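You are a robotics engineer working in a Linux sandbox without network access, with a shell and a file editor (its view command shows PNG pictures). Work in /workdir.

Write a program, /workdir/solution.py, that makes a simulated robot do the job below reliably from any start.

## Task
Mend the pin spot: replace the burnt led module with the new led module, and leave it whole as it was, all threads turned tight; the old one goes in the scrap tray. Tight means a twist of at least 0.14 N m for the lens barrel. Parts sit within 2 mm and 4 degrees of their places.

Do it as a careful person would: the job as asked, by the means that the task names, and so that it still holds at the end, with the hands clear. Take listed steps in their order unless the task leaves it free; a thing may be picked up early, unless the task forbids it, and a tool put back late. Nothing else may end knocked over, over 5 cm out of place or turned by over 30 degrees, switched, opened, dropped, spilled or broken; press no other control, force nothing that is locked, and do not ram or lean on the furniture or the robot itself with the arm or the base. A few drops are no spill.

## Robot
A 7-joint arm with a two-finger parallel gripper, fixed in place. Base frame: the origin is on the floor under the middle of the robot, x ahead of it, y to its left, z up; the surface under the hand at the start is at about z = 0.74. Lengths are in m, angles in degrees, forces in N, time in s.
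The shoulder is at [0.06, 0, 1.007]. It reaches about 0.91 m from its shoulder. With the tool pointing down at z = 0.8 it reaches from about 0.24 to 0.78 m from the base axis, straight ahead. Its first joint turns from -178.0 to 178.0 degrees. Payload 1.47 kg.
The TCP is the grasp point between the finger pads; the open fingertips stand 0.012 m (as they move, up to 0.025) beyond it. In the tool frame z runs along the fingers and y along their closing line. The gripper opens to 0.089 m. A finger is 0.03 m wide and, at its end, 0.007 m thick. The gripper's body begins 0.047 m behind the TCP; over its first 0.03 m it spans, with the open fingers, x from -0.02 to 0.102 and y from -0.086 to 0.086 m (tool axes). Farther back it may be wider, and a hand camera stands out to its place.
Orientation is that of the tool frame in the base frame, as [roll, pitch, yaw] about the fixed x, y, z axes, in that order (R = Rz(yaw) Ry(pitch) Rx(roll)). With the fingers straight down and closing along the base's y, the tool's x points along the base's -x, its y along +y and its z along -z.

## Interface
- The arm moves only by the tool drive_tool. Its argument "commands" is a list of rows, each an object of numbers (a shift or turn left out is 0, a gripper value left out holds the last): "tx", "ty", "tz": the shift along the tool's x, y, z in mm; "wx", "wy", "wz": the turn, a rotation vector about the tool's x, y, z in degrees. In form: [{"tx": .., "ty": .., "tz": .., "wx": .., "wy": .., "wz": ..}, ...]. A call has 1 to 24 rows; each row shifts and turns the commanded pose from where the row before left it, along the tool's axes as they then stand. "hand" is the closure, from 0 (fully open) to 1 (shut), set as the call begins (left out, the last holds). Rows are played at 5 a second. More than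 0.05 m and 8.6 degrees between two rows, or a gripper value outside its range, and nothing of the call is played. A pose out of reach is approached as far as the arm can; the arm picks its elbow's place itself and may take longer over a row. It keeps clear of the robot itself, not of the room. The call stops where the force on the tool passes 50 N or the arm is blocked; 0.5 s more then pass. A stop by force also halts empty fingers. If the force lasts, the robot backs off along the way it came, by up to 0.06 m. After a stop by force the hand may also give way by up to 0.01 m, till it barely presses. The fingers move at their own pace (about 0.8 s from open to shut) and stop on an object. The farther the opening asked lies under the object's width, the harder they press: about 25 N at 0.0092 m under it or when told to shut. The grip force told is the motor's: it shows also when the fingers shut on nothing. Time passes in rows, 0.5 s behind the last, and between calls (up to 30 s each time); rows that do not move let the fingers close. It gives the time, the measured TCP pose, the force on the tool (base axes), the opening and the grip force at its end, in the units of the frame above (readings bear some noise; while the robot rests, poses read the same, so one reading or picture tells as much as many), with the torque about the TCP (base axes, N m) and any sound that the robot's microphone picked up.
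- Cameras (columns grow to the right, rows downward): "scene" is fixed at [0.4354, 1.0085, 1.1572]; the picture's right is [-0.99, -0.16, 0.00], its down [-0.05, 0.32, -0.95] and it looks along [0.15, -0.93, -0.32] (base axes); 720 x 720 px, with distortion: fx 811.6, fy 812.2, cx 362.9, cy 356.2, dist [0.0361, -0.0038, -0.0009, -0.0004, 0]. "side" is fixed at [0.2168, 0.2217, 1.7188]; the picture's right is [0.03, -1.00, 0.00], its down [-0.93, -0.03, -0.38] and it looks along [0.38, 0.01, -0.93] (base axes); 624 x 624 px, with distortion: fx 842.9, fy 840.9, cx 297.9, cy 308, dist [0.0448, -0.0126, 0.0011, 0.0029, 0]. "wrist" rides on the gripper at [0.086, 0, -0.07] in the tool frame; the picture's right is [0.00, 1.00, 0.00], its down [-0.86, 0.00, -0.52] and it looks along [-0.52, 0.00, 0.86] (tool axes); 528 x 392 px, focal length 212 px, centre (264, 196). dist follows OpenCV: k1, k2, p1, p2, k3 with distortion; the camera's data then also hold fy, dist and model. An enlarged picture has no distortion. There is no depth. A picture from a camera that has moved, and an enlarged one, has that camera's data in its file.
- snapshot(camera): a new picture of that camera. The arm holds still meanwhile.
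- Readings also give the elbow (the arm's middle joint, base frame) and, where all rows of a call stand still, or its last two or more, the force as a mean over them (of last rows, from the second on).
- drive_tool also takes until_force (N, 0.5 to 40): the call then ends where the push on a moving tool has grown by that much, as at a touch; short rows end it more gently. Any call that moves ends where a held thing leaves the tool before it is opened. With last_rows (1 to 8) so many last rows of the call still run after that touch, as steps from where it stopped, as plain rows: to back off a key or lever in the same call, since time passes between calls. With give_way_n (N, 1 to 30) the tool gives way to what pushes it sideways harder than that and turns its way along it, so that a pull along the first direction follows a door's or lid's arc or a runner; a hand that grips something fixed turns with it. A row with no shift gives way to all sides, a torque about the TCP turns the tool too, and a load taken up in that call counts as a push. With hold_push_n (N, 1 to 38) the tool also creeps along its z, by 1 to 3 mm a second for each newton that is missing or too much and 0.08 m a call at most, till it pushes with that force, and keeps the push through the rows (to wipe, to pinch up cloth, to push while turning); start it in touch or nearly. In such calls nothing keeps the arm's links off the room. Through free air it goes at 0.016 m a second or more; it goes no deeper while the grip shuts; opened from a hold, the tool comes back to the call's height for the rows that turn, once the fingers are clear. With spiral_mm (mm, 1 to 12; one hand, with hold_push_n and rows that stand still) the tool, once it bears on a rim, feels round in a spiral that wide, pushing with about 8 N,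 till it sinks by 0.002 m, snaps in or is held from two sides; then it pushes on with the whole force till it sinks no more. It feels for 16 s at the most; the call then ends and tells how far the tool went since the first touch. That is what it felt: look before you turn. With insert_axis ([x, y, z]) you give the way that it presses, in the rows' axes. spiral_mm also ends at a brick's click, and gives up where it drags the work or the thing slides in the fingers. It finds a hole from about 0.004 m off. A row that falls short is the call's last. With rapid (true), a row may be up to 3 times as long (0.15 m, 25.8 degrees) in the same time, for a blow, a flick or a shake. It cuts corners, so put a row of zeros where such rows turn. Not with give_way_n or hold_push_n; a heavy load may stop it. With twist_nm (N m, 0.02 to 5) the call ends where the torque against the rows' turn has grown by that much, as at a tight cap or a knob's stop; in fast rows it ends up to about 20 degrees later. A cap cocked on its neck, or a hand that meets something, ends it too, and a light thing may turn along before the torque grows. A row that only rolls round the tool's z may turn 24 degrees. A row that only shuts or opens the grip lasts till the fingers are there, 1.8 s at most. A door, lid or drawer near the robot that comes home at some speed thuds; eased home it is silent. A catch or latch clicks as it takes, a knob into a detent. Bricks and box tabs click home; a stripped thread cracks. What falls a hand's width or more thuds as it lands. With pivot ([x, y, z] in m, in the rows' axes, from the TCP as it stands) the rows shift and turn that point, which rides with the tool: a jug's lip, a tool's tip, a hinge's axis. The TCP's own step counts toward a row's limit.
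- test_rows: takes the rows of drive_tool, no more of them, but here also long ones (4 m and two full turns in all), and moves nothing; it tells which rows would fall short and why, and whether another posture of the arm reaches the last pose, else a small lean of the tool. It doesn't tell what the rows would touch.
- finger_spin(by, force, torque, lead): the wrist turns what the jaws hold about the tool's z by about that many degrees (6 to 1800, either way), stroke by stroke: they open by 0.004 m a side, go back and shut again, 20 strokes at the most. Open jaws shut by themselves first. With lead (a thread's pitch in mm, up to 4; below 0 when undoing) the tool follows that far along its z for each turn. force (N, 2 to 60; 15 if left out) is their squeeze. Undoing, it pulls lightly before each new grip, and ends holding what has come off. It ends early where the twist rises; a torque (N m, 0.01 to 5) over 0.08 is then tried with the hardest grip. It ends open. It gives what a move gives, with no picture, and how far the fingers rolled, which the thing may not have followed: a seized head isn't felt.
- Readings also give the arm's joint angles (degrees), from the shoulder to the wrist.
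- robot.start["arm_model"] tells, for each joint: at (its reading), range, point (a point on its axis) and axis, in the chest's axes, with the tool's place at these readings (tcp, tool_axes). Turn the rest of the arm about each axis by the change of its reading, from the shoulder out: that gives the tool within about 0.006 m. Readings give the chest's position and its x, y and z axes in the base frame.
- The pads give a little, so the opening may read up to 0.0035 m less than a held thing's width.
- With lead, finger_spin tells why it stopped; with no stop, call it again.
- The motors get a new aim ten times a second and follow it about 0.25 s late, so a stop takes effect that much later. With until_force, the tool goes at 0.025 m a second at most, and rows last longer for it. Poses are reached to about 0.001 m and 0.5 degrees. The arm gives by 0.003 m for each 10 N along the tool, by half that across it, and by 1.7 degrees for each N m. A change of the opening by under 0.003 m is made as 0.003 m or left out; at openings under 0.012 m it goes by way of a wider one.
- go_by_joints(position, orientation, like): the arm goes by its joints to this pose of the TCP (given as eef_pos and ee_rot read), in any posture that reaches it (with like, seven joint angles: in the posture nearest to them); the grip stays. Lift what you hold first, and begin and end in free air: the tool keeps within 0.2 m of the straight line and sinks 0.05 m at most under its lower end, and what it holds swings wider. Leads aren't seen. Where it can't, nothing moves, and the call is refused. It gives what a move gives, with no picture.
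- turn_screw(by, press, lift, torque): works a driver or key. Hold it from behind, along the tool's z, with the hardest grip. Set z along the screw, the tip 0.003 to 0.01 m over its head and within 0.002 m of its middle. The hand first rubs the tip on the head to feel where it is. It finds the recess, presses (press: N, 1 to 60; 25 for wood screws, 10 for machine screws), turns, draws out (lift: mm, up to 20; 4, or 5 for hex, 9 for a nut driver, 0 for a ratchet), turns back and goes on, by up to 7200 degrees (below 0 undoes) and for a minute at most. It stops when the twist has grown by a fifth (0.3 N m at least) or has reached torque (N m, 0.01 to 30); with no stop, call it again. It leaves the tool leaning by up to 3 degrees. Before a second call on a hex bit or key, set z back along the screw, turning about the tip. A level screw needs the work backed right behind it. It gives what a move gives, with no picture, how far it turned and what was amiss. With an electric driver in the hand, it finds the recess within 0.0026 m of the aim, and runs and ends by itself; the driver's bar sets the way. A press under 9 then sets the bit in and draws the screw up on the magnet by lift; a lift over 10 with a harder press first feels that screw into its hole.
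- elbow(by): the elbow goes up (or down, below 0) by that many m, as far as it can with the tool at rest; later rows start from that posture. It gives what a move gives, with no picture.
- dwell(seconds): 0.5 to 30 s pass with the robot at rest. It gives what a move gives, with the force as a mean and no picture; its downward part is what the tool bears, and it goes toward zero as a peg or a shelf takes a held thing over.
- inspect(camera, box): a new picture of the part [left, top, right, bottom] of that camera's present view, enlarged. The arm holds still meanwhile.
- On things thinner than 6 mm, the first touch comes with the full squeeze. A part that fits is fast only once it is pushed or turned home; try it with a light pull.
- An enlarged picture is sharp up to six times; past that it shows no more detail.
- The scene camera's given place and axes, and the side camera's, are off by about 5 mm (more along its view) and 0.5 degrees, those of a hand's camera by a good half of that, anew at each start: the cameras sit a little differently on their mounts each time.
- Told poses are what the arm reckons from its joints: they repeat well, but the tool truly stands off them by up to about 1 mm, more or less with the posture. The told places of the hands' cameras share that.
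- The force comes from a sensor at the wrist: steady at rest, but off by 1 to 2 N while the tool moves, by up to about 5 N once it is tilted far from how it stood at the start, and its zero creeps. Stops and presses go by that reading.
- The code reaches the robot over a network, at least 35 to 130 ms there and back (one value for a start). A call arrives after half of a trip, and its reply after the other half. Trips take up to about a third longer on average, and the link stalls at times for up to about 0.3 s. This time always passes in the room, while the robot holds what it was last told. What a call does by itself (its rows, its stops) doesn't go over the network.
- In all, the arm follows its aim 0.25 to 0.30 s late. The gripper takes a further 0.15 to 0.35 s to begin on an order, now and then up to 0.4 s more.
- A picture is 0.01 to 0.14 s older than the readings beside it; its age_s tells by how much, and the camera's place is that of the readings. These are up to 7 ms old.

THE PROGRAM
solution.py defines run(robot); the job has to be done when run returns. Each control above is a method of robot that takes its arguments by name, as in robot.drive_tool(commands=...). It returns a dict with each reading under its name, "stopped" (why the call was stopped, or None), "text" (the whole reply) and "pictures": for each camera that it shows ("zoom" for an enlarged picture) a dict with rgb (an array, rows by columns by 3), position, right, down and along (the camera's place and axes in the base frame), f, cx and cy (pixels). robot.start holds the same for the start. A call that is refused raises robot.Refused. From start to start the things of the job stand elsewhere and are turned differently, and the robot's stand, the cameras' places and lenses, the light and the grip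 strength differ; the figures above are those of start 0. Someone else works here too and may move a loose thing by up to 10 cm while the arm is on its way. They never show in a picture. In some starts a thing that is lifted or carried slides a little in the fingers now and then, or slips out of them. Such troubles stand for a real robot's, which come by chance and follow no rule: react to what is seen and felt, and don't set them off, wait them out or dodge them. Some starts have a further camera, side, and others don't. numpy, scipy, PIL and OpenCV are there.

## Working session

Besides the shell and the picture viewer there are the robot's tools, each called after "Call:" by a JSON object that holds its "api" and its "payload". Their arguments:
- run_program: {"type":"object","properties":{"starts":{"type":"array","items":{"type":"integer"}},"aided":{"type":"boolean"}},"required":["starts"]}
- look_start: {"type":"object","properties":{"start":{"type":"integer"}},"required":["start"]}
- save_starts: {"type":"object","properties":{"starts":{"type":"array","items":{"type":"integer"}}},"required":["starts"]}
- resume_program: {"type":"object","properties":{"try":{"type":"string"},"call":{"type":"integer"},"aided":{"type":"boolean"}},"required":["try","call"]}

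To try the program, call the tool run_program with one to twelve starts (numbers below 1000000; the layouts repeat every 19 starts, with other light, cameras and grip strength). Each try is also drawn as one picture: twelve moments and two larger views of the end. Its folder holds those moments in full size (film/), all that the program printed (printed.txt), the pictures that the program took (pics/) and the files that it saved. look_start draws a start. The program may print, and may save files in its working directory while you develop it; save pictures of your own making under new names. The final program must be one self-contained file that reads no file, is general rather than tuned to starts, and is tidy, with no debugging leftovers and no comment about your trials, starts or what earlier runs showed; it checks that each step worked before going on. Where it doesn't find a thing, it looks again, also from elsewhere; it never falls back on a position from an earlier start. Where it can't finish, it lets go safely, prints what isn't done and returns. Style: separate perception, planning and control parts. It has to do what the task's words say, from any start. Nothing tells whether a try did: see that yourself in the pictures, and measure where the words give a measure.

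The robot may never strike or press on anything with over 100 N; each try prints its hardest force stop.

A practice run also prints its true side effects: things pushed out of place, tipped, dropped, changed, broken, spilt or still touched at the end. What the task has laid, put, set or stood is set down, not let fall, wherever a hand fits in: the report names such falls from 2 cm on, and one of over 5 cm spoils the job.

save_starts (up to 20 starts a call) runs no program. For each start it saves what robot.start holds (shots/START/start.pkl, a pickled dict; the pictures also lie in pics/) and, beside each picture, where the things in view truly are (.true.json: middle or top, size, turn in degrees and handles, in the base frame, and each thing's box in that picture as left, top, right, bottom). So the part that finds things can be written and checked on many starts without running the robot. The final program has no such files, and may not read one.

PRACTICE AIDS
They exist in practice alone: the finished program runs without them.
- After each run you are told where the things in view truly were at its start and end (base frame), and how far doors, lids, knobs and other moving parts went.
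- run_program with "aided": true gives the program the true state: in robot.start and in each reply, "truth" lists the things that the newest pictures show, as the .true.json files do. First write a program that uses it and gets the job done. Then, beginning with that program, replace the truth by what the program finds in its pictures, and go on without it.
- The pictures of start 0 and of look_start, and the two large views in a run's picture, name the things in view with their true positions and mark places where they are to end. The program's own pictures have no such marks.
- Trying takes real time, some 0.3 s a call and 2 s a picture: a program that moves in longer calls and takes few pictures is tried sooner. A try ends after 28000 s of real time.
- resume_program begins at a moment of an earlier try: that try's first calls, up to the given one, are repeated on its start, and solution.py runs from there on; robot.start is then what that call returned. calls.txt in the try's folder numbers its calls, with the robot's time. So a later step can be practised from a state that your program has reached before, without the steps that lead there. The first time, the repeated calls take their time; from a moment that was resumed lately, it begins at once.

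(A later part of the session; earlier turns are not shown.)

```bash
cd /workdir; cut -c1-170 runs/044_start218/calls.txt | sed -n 225,365p | paste - - - ; python - <<'E'
import cv2,numpy as np
d='runs/044_start218/pics/'
n=['075_wrist','080_zoom','087_zoom','247_wrist','251_zoom','257_zoom','263_wrist','267_zoom','271_zoom','276_zoom','280_zoom','282_zoom','288_zoom','291_zoom','299_zoom','303_zoom','318_zoom','332_zoom','334_zoom','336_zoom','350_zoom','352_zoom','398_zoom','404_zoom']
t=[]
for k in n:
    im=cv2.imread(d+k+'.png'); h,w=im.shape[:2]; s=320/max(h,w); im=cv2.resize(im,(int(w*s),int(h*s)),interpolation=cv2.INTER_AREA)
    c=np.zeros((320,320,3),np.uint8); c[:im.shape[0],:im.shape[1]]=im
    cv2.putText(c,k,(4,16),0,0.55,(0,255,255),2); t.append(c)
cv2.imwrite('v/m218.png',np.vstack([np.hstack(t[i:i+6]) for i in range(0,24,6)]))
E
```

```text
225 350.5 s drive_tool	226 353.3 s drive_tool	227 353.3 s snapshot
228 355.9 s drive_tool	229 356.0 s snapshot	230 359.7 s drive_tool
231 359.8 s inspect	232 365.3 s drive_tool	233 366.4 s drive_tool
234 366.5 s inspect	235 370.9 s drive_tool	236 373.2 s drive_tool
237 374.4 s drive_tool	238 376.2 s drive_tool	239 376.3 s inspect
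240 381.9 s drive_tool	241 384.5 s drive_tool	242 384.6 s inspect
243 386.2 s drive_tool	244 386.2 s inspect	245 387.7 s drive_tool
246 390.6 s drive_tool	247 391.8 s drive_tool	248 393.4 s drive_tool
249 395.0 s drive_tool	250 395.1 s inspect	251 400.5 s drive_tool
252 401.7 s drive_tool	253 401.8 s inspect	254 406.5 s drive_tool
255 409.4 s go_by_joints	256 411.0 s drive_tool	257 413.8 s drive_tool
258 415.0 s drive_tool	259 416.8 s drive_tool	260 416.8 s inspect
261 419.2 s drive_tool	262 422.1 s go_by_joints	263 424.1 s drive_tool
264 424.2 s inspect	265 425.6 s drive_tool	266 428.7 s drive_tool
267 429.9 s drive_tool	268 431.4 s drive_tool	269 436.1 s drive_tool
270 437.0 s elbow	271 437.9 s elbow	272 438.7 s elbow
273 439.6 s elbow	274 440.5 s elbow	275 441.4 s elbow
276 442.3 s elbow	277 443.1 s elbow	278 443.2 s inspect
279 445.0 s drive_tool	280 445.9 s elbow	281 446.7 s elbow
282 447.6 s elbow	283 448.5 s elbow	284 449.4 s elbow
285 450.3 s elbow	286 451.2 s elbow	287 452.1 s elbow
288 454.4 s drive_tool	289 455.6 s drive_tool	290 457.6 s drive_tool
291 457.7 s inspect	292 461.3 s drive_tool	293 461.4 s inspect
294 462.9 s drive_tool	295 462.9 s inspect	296 464.1 s drive_tool
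297 465.3 s drive_tool	298 469.6 s drive_tool	299 471.3 s drive_tool
300 472.6 s drive_tool	301 474.4 s drive_tool	302 475.6 s drive_tool
303 477.4 s drive_tool	304 479.0 s drive_tool	305 480.4 s drive_tool
306 481.8 s drive_tool	307 482.9 s elbow	308 482.9 s inspect
309 484.1 s drive_tool	310 484.1 s inspect	311 487.1 s drive_tool
312 489.5 s drive_tool	313 490.8 s drive_tool	314 493.0 s drive_tool
315 496.2 s drive_tool	316 497.6 s drive_tool	317 499.8 s drive_tool
318 503.4 s drive_tool	319 504.6 s drive_tool	320 506.8 s drive_tool
321 509.9 s drive_tool	322 511.3 s drive_tool	323 513.5 s drive_tool
324 516.7 s drive_tool	325 518.1 s drive_tool	326 520.3 s drive_tool
327 523.7 s drive_tool	328 524.8 s drive_tool	329 527.0 s drive_tool
330 530.2 s drive_tool	331 531.4 s drive_tool	332 533.6 s drive_tool
333 536.8 s drive_tool	334 538.1 s drive_tool	335 540.3 s drive_tool
336 543.5 s drive_tool	337 544.7 s drive_tool	338 547.0 s drive_tool
339 550.4 s drive_tool	340 551.6 s drive_tool	341 552.6 s drive_tool
342 553.6 s drive_tool	343 554.6 s drive_tool	344 555.6 s drive_tool
345 556.5 s drive_tool	346 557.5 s drive_tool	347 558.5 s drive_tool
348 559.5 s drive_tool	349 560.5 s drive_tool	350 561.7 s drive_tool
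351 563.1 s drive_tool	352 566.7 s drive_tool	353 566.7 s inspect
354 569.7 s drive_tool	355 569.8 s snapshot	356 572.4 s drive_tool
357 572.5 s snapshot	358 576.3 s drive_tool	359 576.4 s inspect
360 576.6 s inspect	361 577.4 s drive_tool	362 579.6 s drive_tool
363 582.8 s drive_tool		
```

View /workdir/v/m218.png

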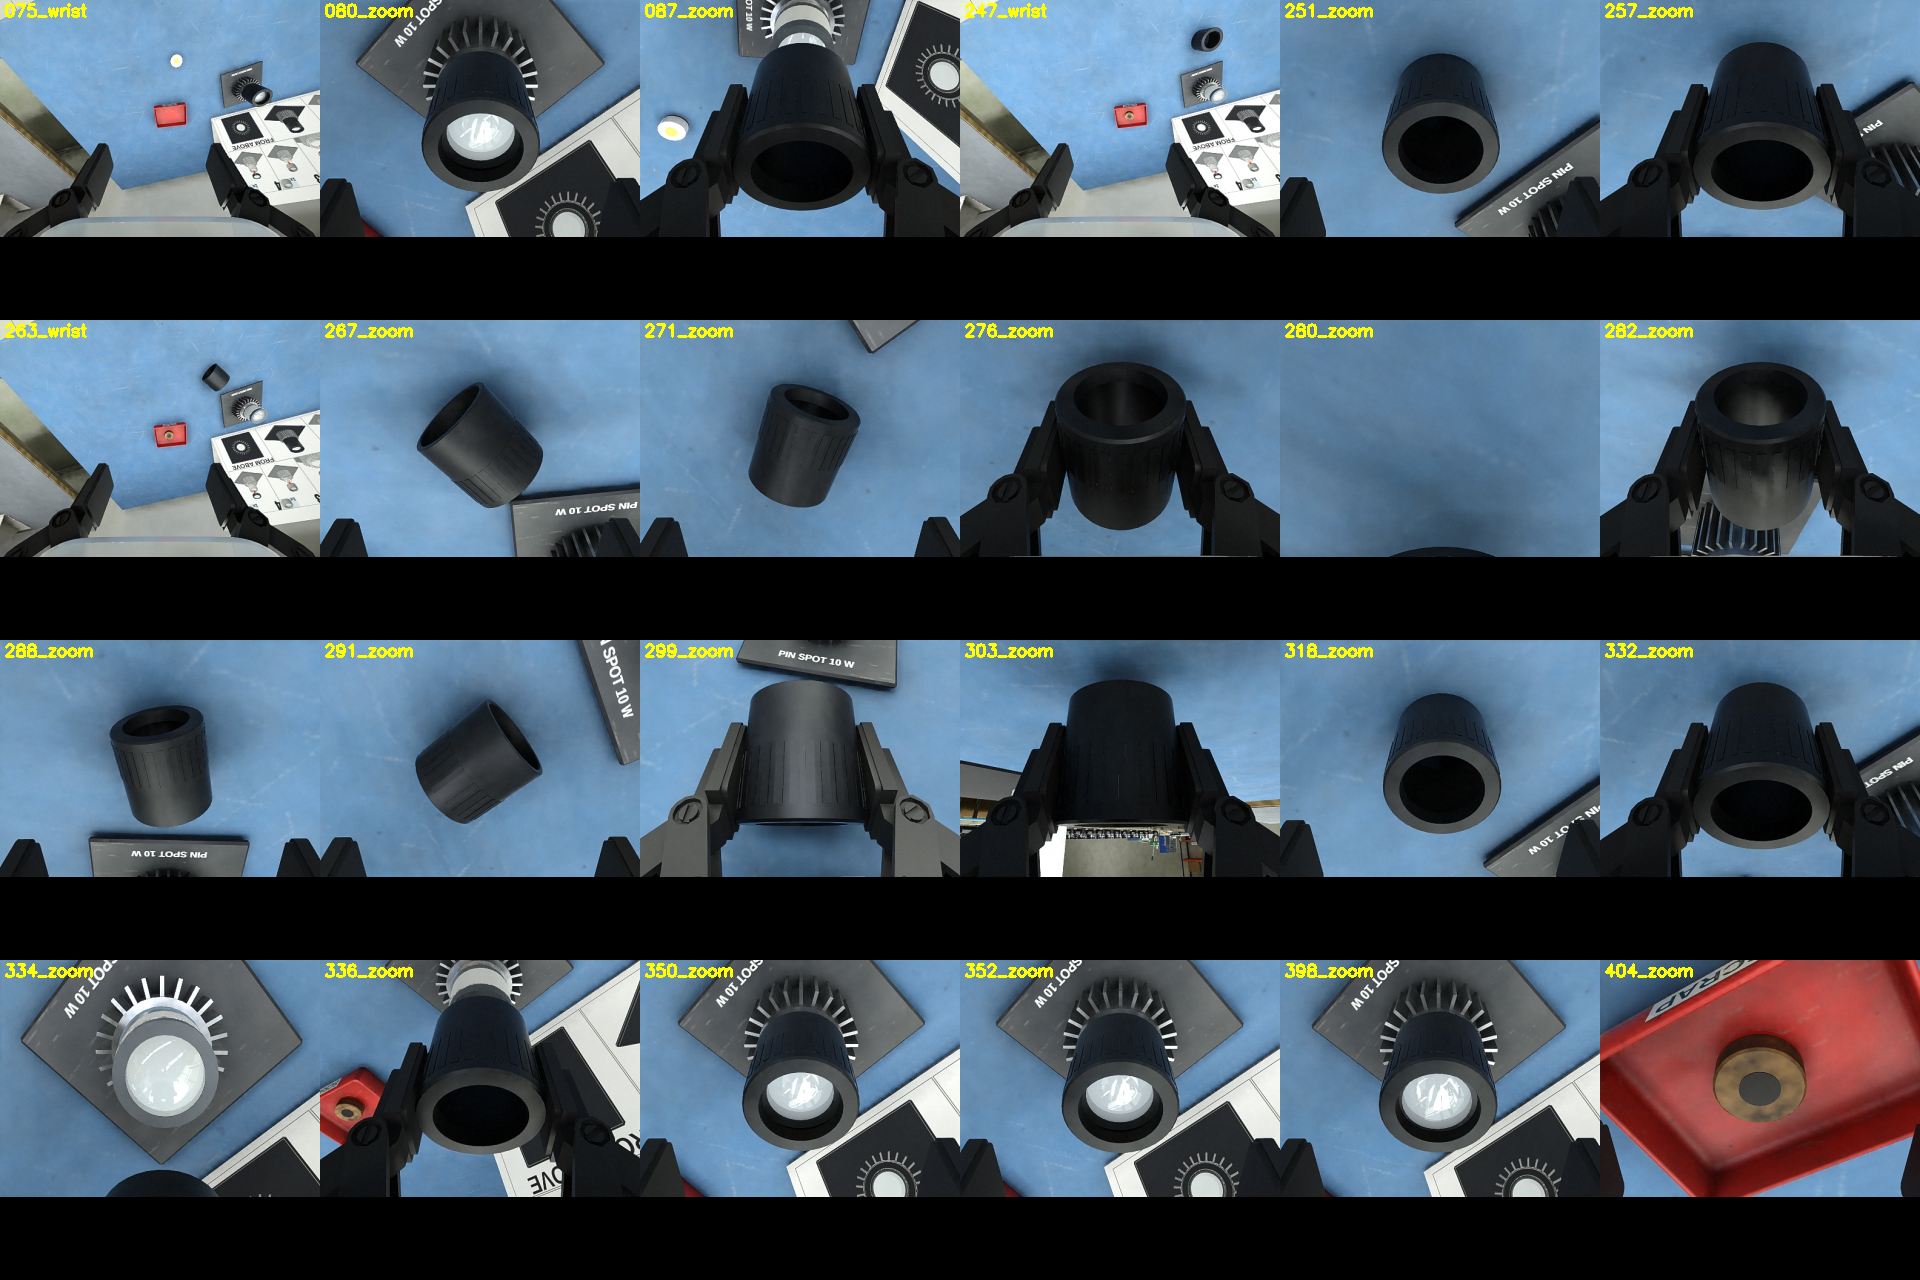

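```bash
cd /workdir; grep -n "^def \|^class \|^    def " solution.py | sed -n 1,200p
```

```text
15:class Setback(Exception):
19:class Failure(Exception):
30:def unit(vectors):
34:def wrap(angle):
38:def turn(x=0.0, y=0.0, z=0.0):
43:def turn_vector(axes):
47:def circle(radius, height, count):
52:def rectangle(size, height):
57:def lattice(xs, ys, zs):
61:class Pose:
64:    def __init__(self, point, axes=np.eye(3)):
68:    def __matmul__(self, other):
71:    def inverse(self):
74:    def carry(self, points):
77:    def local(self, points):
80:    def shifted(self, step):
83:    def raised(self, height):
87:    def axis(self):
91:    def tilt(self):
95:def apart(first, second):
104:class Shape:
113:    def __init__(self, profiles, rings, walls):
123:    def with_on_top(self, other, height):
130:    def visible(self, points, eye):
137:    def edges(self, eye, gap):
155:class Part:
170:    def diagonal(self):
173:    def middle(self, pose):
176:    def resting(self, point, axes):
229:def sample(image, pixels):
235:def warmth(colours, table_colour):
241:def doubled_angles(vectors):
247:class View:
250:    def __init__(self, picture, tool, mount):
263:    def project(self, points):
267:    def point_at(self, pixel, height):
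271:    def contains(self, pixels):
274:    def read(self, mask, points):
278:    def table_mask(self, table_colour):
282:    def tray_mask(self):
285:    def outline(self, shape, pose, gap=0.002):
295:    def agreement(self, pixels, normals):
299:    def nearest_edges(self, pixels, normals, reach):
318:class Fit:
323:    def evidence(self, chance):
328:def slide_onto_edges(view, shape, pose, reach):
348:def settle_on_edges(views, shape, pose, freedoms):
351:    def moved(change):
355:    def misfit(change):
378:def fit_shape(views, shape, guesses, reach, freedoms=5, keep=4, floor=0.0):
392:def looks_scorched(views, part, pose, table_colour):
401:def find_part(views, part, guesses, reach, scene, keep=4, least=WHOLE_OUTLINE):
412:def find_lamp(view, stack, guess):
422:def all_attitudes():
431:def calibrate_mount(views, barrel):
441:    def unpack(values):
445:    def misfit(values):
459:class Grid:
465:    def points(cls, height):
470:    def cells(cls, points):
475:    def read(cls, grid, points):
480:    def cover(cls, points):
487:    def depth(cls, mask):
492:    def opened(cls, mask, radius):
497:def find_rectangle(inside, outside, size, table):
515:class Scene:
518:    def __init__(self, table):
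527:    def seat(self, part):
530:    def stack(self):
536:    def admits(self, part, pose):
547:    def move_lamp(self, point):
553:    def solids(self, without=None):
563:    def update(self, views):
592:    def silhouettes(self, view):
598:    def wide_clutter(self):
601:    def note(self, part, pose):
607:    def strays(self):
635:def heading(point):
639:def outward(point):
643:def tool_axes(yaw, pitch=0.0):
647:def pointing_down(point, spin):
657:def yaw_of(tool):
663:def spin_of(tool):
667:def is_steep(tool):
671:def wrist_of(tool):
677:def stretch(tool):
681:def reachable(tool):
689:def posture(tool):
695:def fingertip(opening):
701:def hand_points(opening):
715:def blend(start, goal, share):
724:def pad_place(part, pose, axes, later):
744:def resting_pitches(axis):
754:class Planner:
757:    def __init__(self, scene, without=None):
775:    def clearance(self, points, heights):
778:    def cost(self, tool, opening, yaw):
787:    def route(self, start, goal, body, margin):
809:    def viewpoint(self, point, yaw):
818:    def grasp(self, part, pose, yaw):
838:    def drag(self, part, pose):
856:    def grasp_axes(pose):
867:    def placing(self, part, held, point, tilt, pitch, yaw):
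883:    def free_spot(self, part, held, near, yaw):
897:    def suits_righting(self, spot):
903:    def stroke(self, point):
917:class Slipped(Setback):
921:class OutOfReach(Setback):
925:class Arm:
928:    def __init__(self, robot):
937:    def read(self, reply):
944:    def lose_aim(self):
948:    def cut_short(self, reply):
959:    def swing(self, pose):
969:    def raise_elbow(self):
975:    def play(self, rows, **options):
978:    def drive(self, poses, step=0.04, sweep=8.0, pause=0, rest=0, **options):
996:    def glide(self, poses, **options):
1005:    def feel(self, height, force=4.0, step=0.002):
1009:    def rub(self, shift):
1014:    def nudge(self):
1019:    def spiral(self):
1025:    def closure(opening):
1028:    def set_fingers(self, opening):
1031:    def grip(self, part):
1036:    def holds(self, part):
1039:    def overview(self):
1044:    def close_up(self, point, size):
1060:class StackChanged(Failure):
1064:class Job:
1067:    def __init__(self, robot):
1076:    def travel(self, goal, opening=None, margin=0.015):
1091:    def load_points(self):
1096:    def follow_route(self, goal, opening, margin):
1110:    def survey(self, thorough=False):
1121:    def look_at(self, point, height, size, yaw):
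1126:    def touch_table(self):
1140:    def calibrate(self):
1153:    def check(self, part, guess, reach):
1163:    def examine(self, part, point, least=WHOLE_OUTLINE):
1170:    def locate(self, part):
1182:    def search(self, part, known):
1207:    def hiding_places(self, part, thorough):
1223:    def look_at_load(self):
1241:    def drag(self, part, pose):
1251:    def pick(self, part, pose):
1272:    def lift_clear(self):
1287:    def release(self):
1299:    def approach(self, tool, point, size):
1308:    def set_down(self, point, tool, ground_mask):
1329:    def park(self):
1335:    def scrap(self):
1347:    def seating_pose(self):
1357:    def holds_straight(self):
1360:    def sight_lamp(self):
1372:    def insert(self):
1387:    def lower_onto_seat(self):
1410:    def recover(self, trouble):
1423:    def persist(self, step, aim):
1438:    def bring(self, part, deliver, arrived):
1453:    def is_parked(self, part, pose):
1456:    def is_scrapped(self, part, pose):
1463:    def is_seated(self, part, pose):
1468:    def is_home(self, barrel):
1473:    def take_barrel(self, pose, yaw):
1481:    def turn_barrel(self, tool, yaw, **options):
1487:    def turn_back(self, tool, yaw):
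1494:    def leave_barrel(self):
1498:    def unscrew(self):
1518:    def screw_tight(self):
1534:    def tighten(self, tool):
1547:    def get_ready(self):
1554:    def take_apart(self):
1559:    def put_together(self):
1571:    def scrap_burnt_module(self):
1574:    def close_lamp(self):
1585:    def withdraw(self):
1601:    def steps(self):
1610:def run(robot):
```

```bash
cd /workdir; sed -n 1466,1621p solution.py; sed -n 54,64p runs/044_start212/calls.txt; python - <<'E'
import cv2,numpy as np,glob
t=[]
for s in range(212,224):
    z=sorted(glob.glob(f'runs/044_start{s}/pics/*_zoom.png'))
    for k in z[-2:]:
        im=cv2.imread(k); h,w=im.shape[:2]; sc=320/w; im=cv2.resize(im,(320,int(h*sc)),interpolation=cv2.INTER_AREA)
        c=np.zeros((240,320,3),np.uint8); c[:min(240,im.shape[0])]=im[:240]
        cv2.putText(c,f'{s} '+k.split('/')[-1][:3],(4,16),0,0.55,(0,255,255),2); t.append(c)
cv2.imwrite('v/m044.png',np.vstack([np.hstack(t[i:i+6]) for i in range(0,24,6)]))
E
```

```text
                and pose.point[2] - seat[2] < 0.0017)

    def is_home(self, barrel):
        return barrel.tilt < 3 and barrel.point[2] - self.scene.table < TIGHT_SEAT + 0.0015

    # ---- the thread

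    def take_barrel(self, pose, yaw):
        """Lowers the open fingers round the barrel."""
        tool = Pose(pose.carry(BARREL.grip * UP), tool_axes(yaw))
        self.travel(tool, 2 * BARREL.radius + 0.014, margin=0.006)
        if self.arm.drive([tool], step=0.005, until_force=5):
            raise Setback("the fingers met something on their way to the lens barrel")
        return tool

    def turn_barrel(self, tool, yaw, **options):
        """Grips the barrel and turns it to that yaw along its thread; tells whether it stopped."""
        self.arm.grip(BARREL)
        rise = THREAD_LEAD * (yaw - yaw_of(tool)) / 360
        return self.arm.drive([Pose(tool.point + rise * UP, tool_axes(yaw))], **options)

    def turn_back(self, tool, yaw):
        """Opens the fingers and turns them to that yaw, at the height they have reached."""
        arm = self.arm
        tool = Pose(np.r_[tool.point[:2], arm.aim.point[2]], tool_axes(yaw))
        arm.drive([tool], sweep=20, pause=5, hand=arm.closure(2 * BARREL.radius + 0.012))
        return tool

    def leave_barrel(self):
        self.arm.set_fingers(2 * BARREL.radius + 0.014)
        self.arm.glide([self.arm.aim.raised(0.05)], step=0.02)

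    def unscrew(self):
        """Turns the barrel until a light pull lifts it, and leaves it standing on its thread."""
        arm = self.arm
        pose = self.locate(BARREL)
        low, high = Planner(self.scene, without=BARREL).stroke(pose.carry(BARREL.grip * UP))
        tool = self.take_barrel(pose, low)
        for _ in range(int(6 * 360 / (high - low))):
            self.turn_barrel(tool, high, sweep=20)
            if arm.aim.point[2] - BARREL.grip > self.scene.seat(BARREL).point[2] - 0.001:
                rest, start = arm.aim, arm.pose.point[2]
                arm.drive([rest.raised(0.003)], step=0.0015, rest=1)
                free = arm.force[2] > -4 and arm.pose.point[2] - start > 0.0018
                arm.drive([rest])
                if free:
                    self.leave_barrel()
                    self.scene.parts[BARREL] = self.scene.seat(BARREL)
                    return
            tool = self.turn_back(tool, low)
        raise Setback("the lens barrel does not come off its thread")

    def screw_tight(self):
        """Screws the barrel down until it is snug and then tightens it."""
        pose = self.locate(BARREL)
        low, high = Planner(self.scene, without=BARREL).stroke(pose.carry(BARREL.grip * UP))
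        tool = self.take_barrel(pose, high)
        for _ in range(int(5 * 360 / (high - low))):
            snug = self.turn_barrel(tool, low, sweep=15, twist_nm=0.12)
            tool = self.turn_back(tool, high)
            if snug:
                if self.tighten(tool):
                    self.leave_barrel()
                    self.scene.parts[BARREL] = Pose(self.scene.lamp.point).raised(TIGHT_SEAT)
                    return
                tool = self.turn_back(tool, high)
        raise Setback("the lens barrel does not get tight")

    def tighten(self, tool):
        """Turns on in small steps; tells whether the twist reached a safe margin over tight."""
        arm = self.arm
        arm.grip(BARREL)
        idle = arm.torque[2]
        for angle in np.arange(0.6, 45, 0.6):
            arm.drive([Pose(tool.point, tool_axes(yaw_of(tool) - angle))], rest=1)
            if arm.torque[2] - idle > 2 * TIGHT_TWIST:
                return True
        return False

    # ---- the whole

    def get_ready(self):
        self.arm.swing(HOME)
        self.persist(self.survey, "look over the table")
        self.persist(self.touch_table, "feel the table")
        self.persist(self.calibrate, "find the camera's place")
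        self.persist(lambda: self.locate(NEW), "find the new led module")

    def take_apart(self):
        self.persist(self.unscrew, "unscrew the lens barrel")
        for part in (BARREL, LENS, CUP):
            self.bring(part, self.park, self.is_parked)

    def put_together(self):
        order, done = (NEW, CUP, LENS, BARREL), 0
        for _ in range(3 * len(order)):
            try:
                self.bring(order[done], self.insert, self.is_seated)
                done += 1
            except StackChanged:
                done = max(0, done - 1)
            if done == len(order):
                return
        raise Failure("the parts do not stay in the lamp")

    def scrap_burnt_module(self):
        self.bring(BURNT, self.scrap, self.is_scrapped)

    def close_lamp(self):
        """Screws the barrel tight; if that does not bring it home, it is undone and set anew."""
        for attempt in range(3):
            if attempt:
                self.persist(self.unscrew, "unscrew the lens barrel")
                self.bring(BARREL, self.insert, self.is_seated)
            self.persist(self.screw_tight, "tighten the lens barrel")
            if self.is_home(self.persist(lambda: self.locate(BARREL), "find the lens barrel")):
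                return
        raise Failure("the lens barrel gets tight before it is home")

    def withdraw(self):
        """Sets down whatever is still held and takes the hand clear."""
        arm = self.arm
        try:
            if self.load and arm.holds(self.load):
                try:
                    self.park()
                except Setback:
                    arm.feel(self.scene.table - arm.aim.point[2], force=3)
            self.load = None
            arm.set_fingers(min(FULL_OPENING, arm.opening + 0.015))
            arm.feel(0.04, force=8, step=0.005)
            self.travel(HOME, FULL_OPENING, margin=0.03)
        except (Setback, arm.robot.Refused) as trouble:
            print(f"The hand could not be taken clear: {trouble}.")

    def steps(self):
        return [("find the things", self.get_ready),
                ("take the pin spot apart", self.take_apart),
                ("put the burnt led module in the scrap tray", self.scrap_burnt_module),
                ("fit the new led module, the cup, the lens and the barrel", self.put_together),
                ("screw the lens barrel tight", self.close_lamp),
                ("see that the burnt led module is still in the tray", self.scrap_burnt_module)]


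def run(robot):
    job = Job(robot)
    steps = job.steps()
    try:
        while steps:
            steps[0][1]()
            steps.pop(0)
        print("The pin spot is mended and the burnt led module is in the scrap tray.")
    except (Failure, Setback, robot.Refused) as trouble:
        print(f"Stopped: {trouble}. Not done: {'; '.join(name for name, _ in steps)}.")
    finally:
        job.withdraw()
54 106.5 s drive_tool
55 107.4 s drive_tool
56 108.6 s drive_tool
57 110.0 s drive_tool
58 113.0 s drive_tool
59 113.1 s snapshot
60 116.6 s drive_tool
61 116.6 s snapshot
62 121.0 s drive_tool
63 121.1 s inspect
64 124.0 s drive_tool
```

View /workdir/v/m044.png

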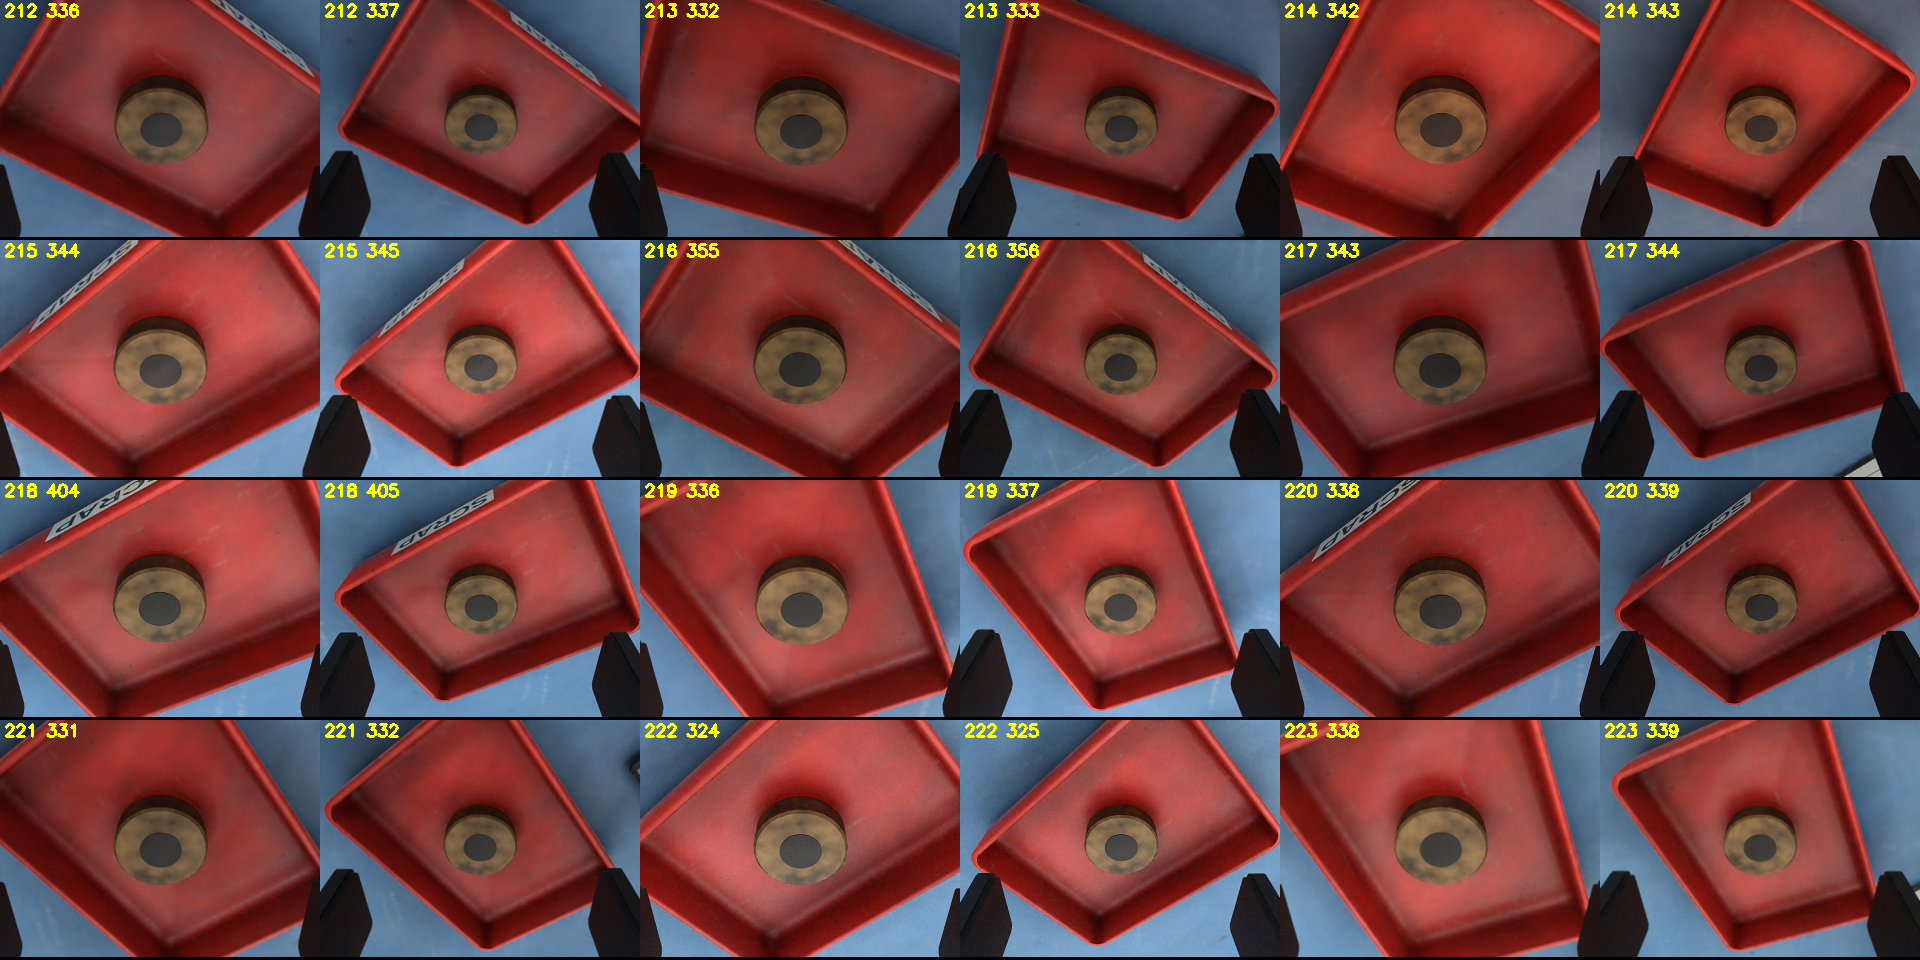

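```bash
cd /workdir; python - <<'E'
import cv2,numpy as np,glob
t=[]
for s in range(212,224):
    k=sorted(glob.glob(f'runs/044_start{s}/pics/*_zoom.png'))[-3]
    im=cv2.imread(k); h,w=im.shape[:2]; sc=440/w; im=cv2.resize(im,(440,int(h*sc)),interpolation=cv2.INTER_AREA)
    c=np.zeros((330,440,3),np.uint8); c[:min(330,im.shape[0])]=im[:330]
    cv2.putText(c,f'{s} '+k.split('/')[-1][:3],(4,18),0,0.6,(0,255,255),2); t.append(c)
cv2.imwrite('v/m044b.png',np.vstack([np.hstack(t[i:i+4]) for i in range(0,12,4)]))
E
cmp solution.py runs/044_start223/solution.py && echo "solution.py is the tested file"
```

```text
solution.py is the tested file
```

View /workdir/v/m044b.png

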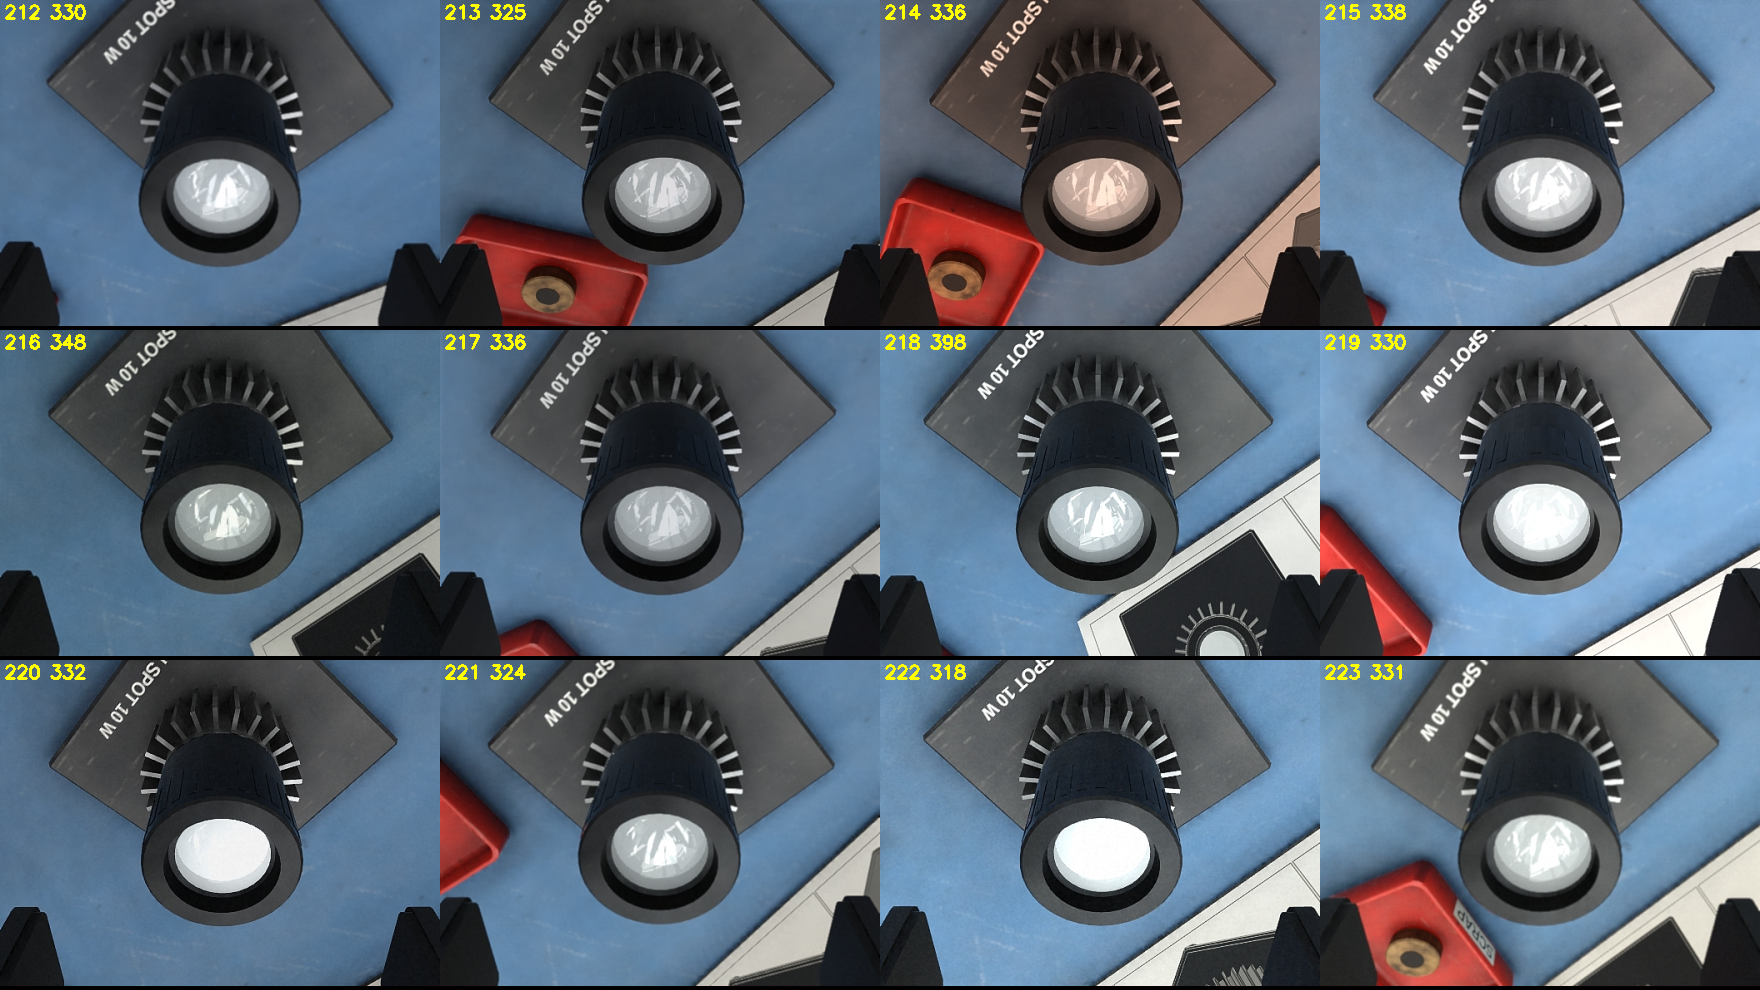

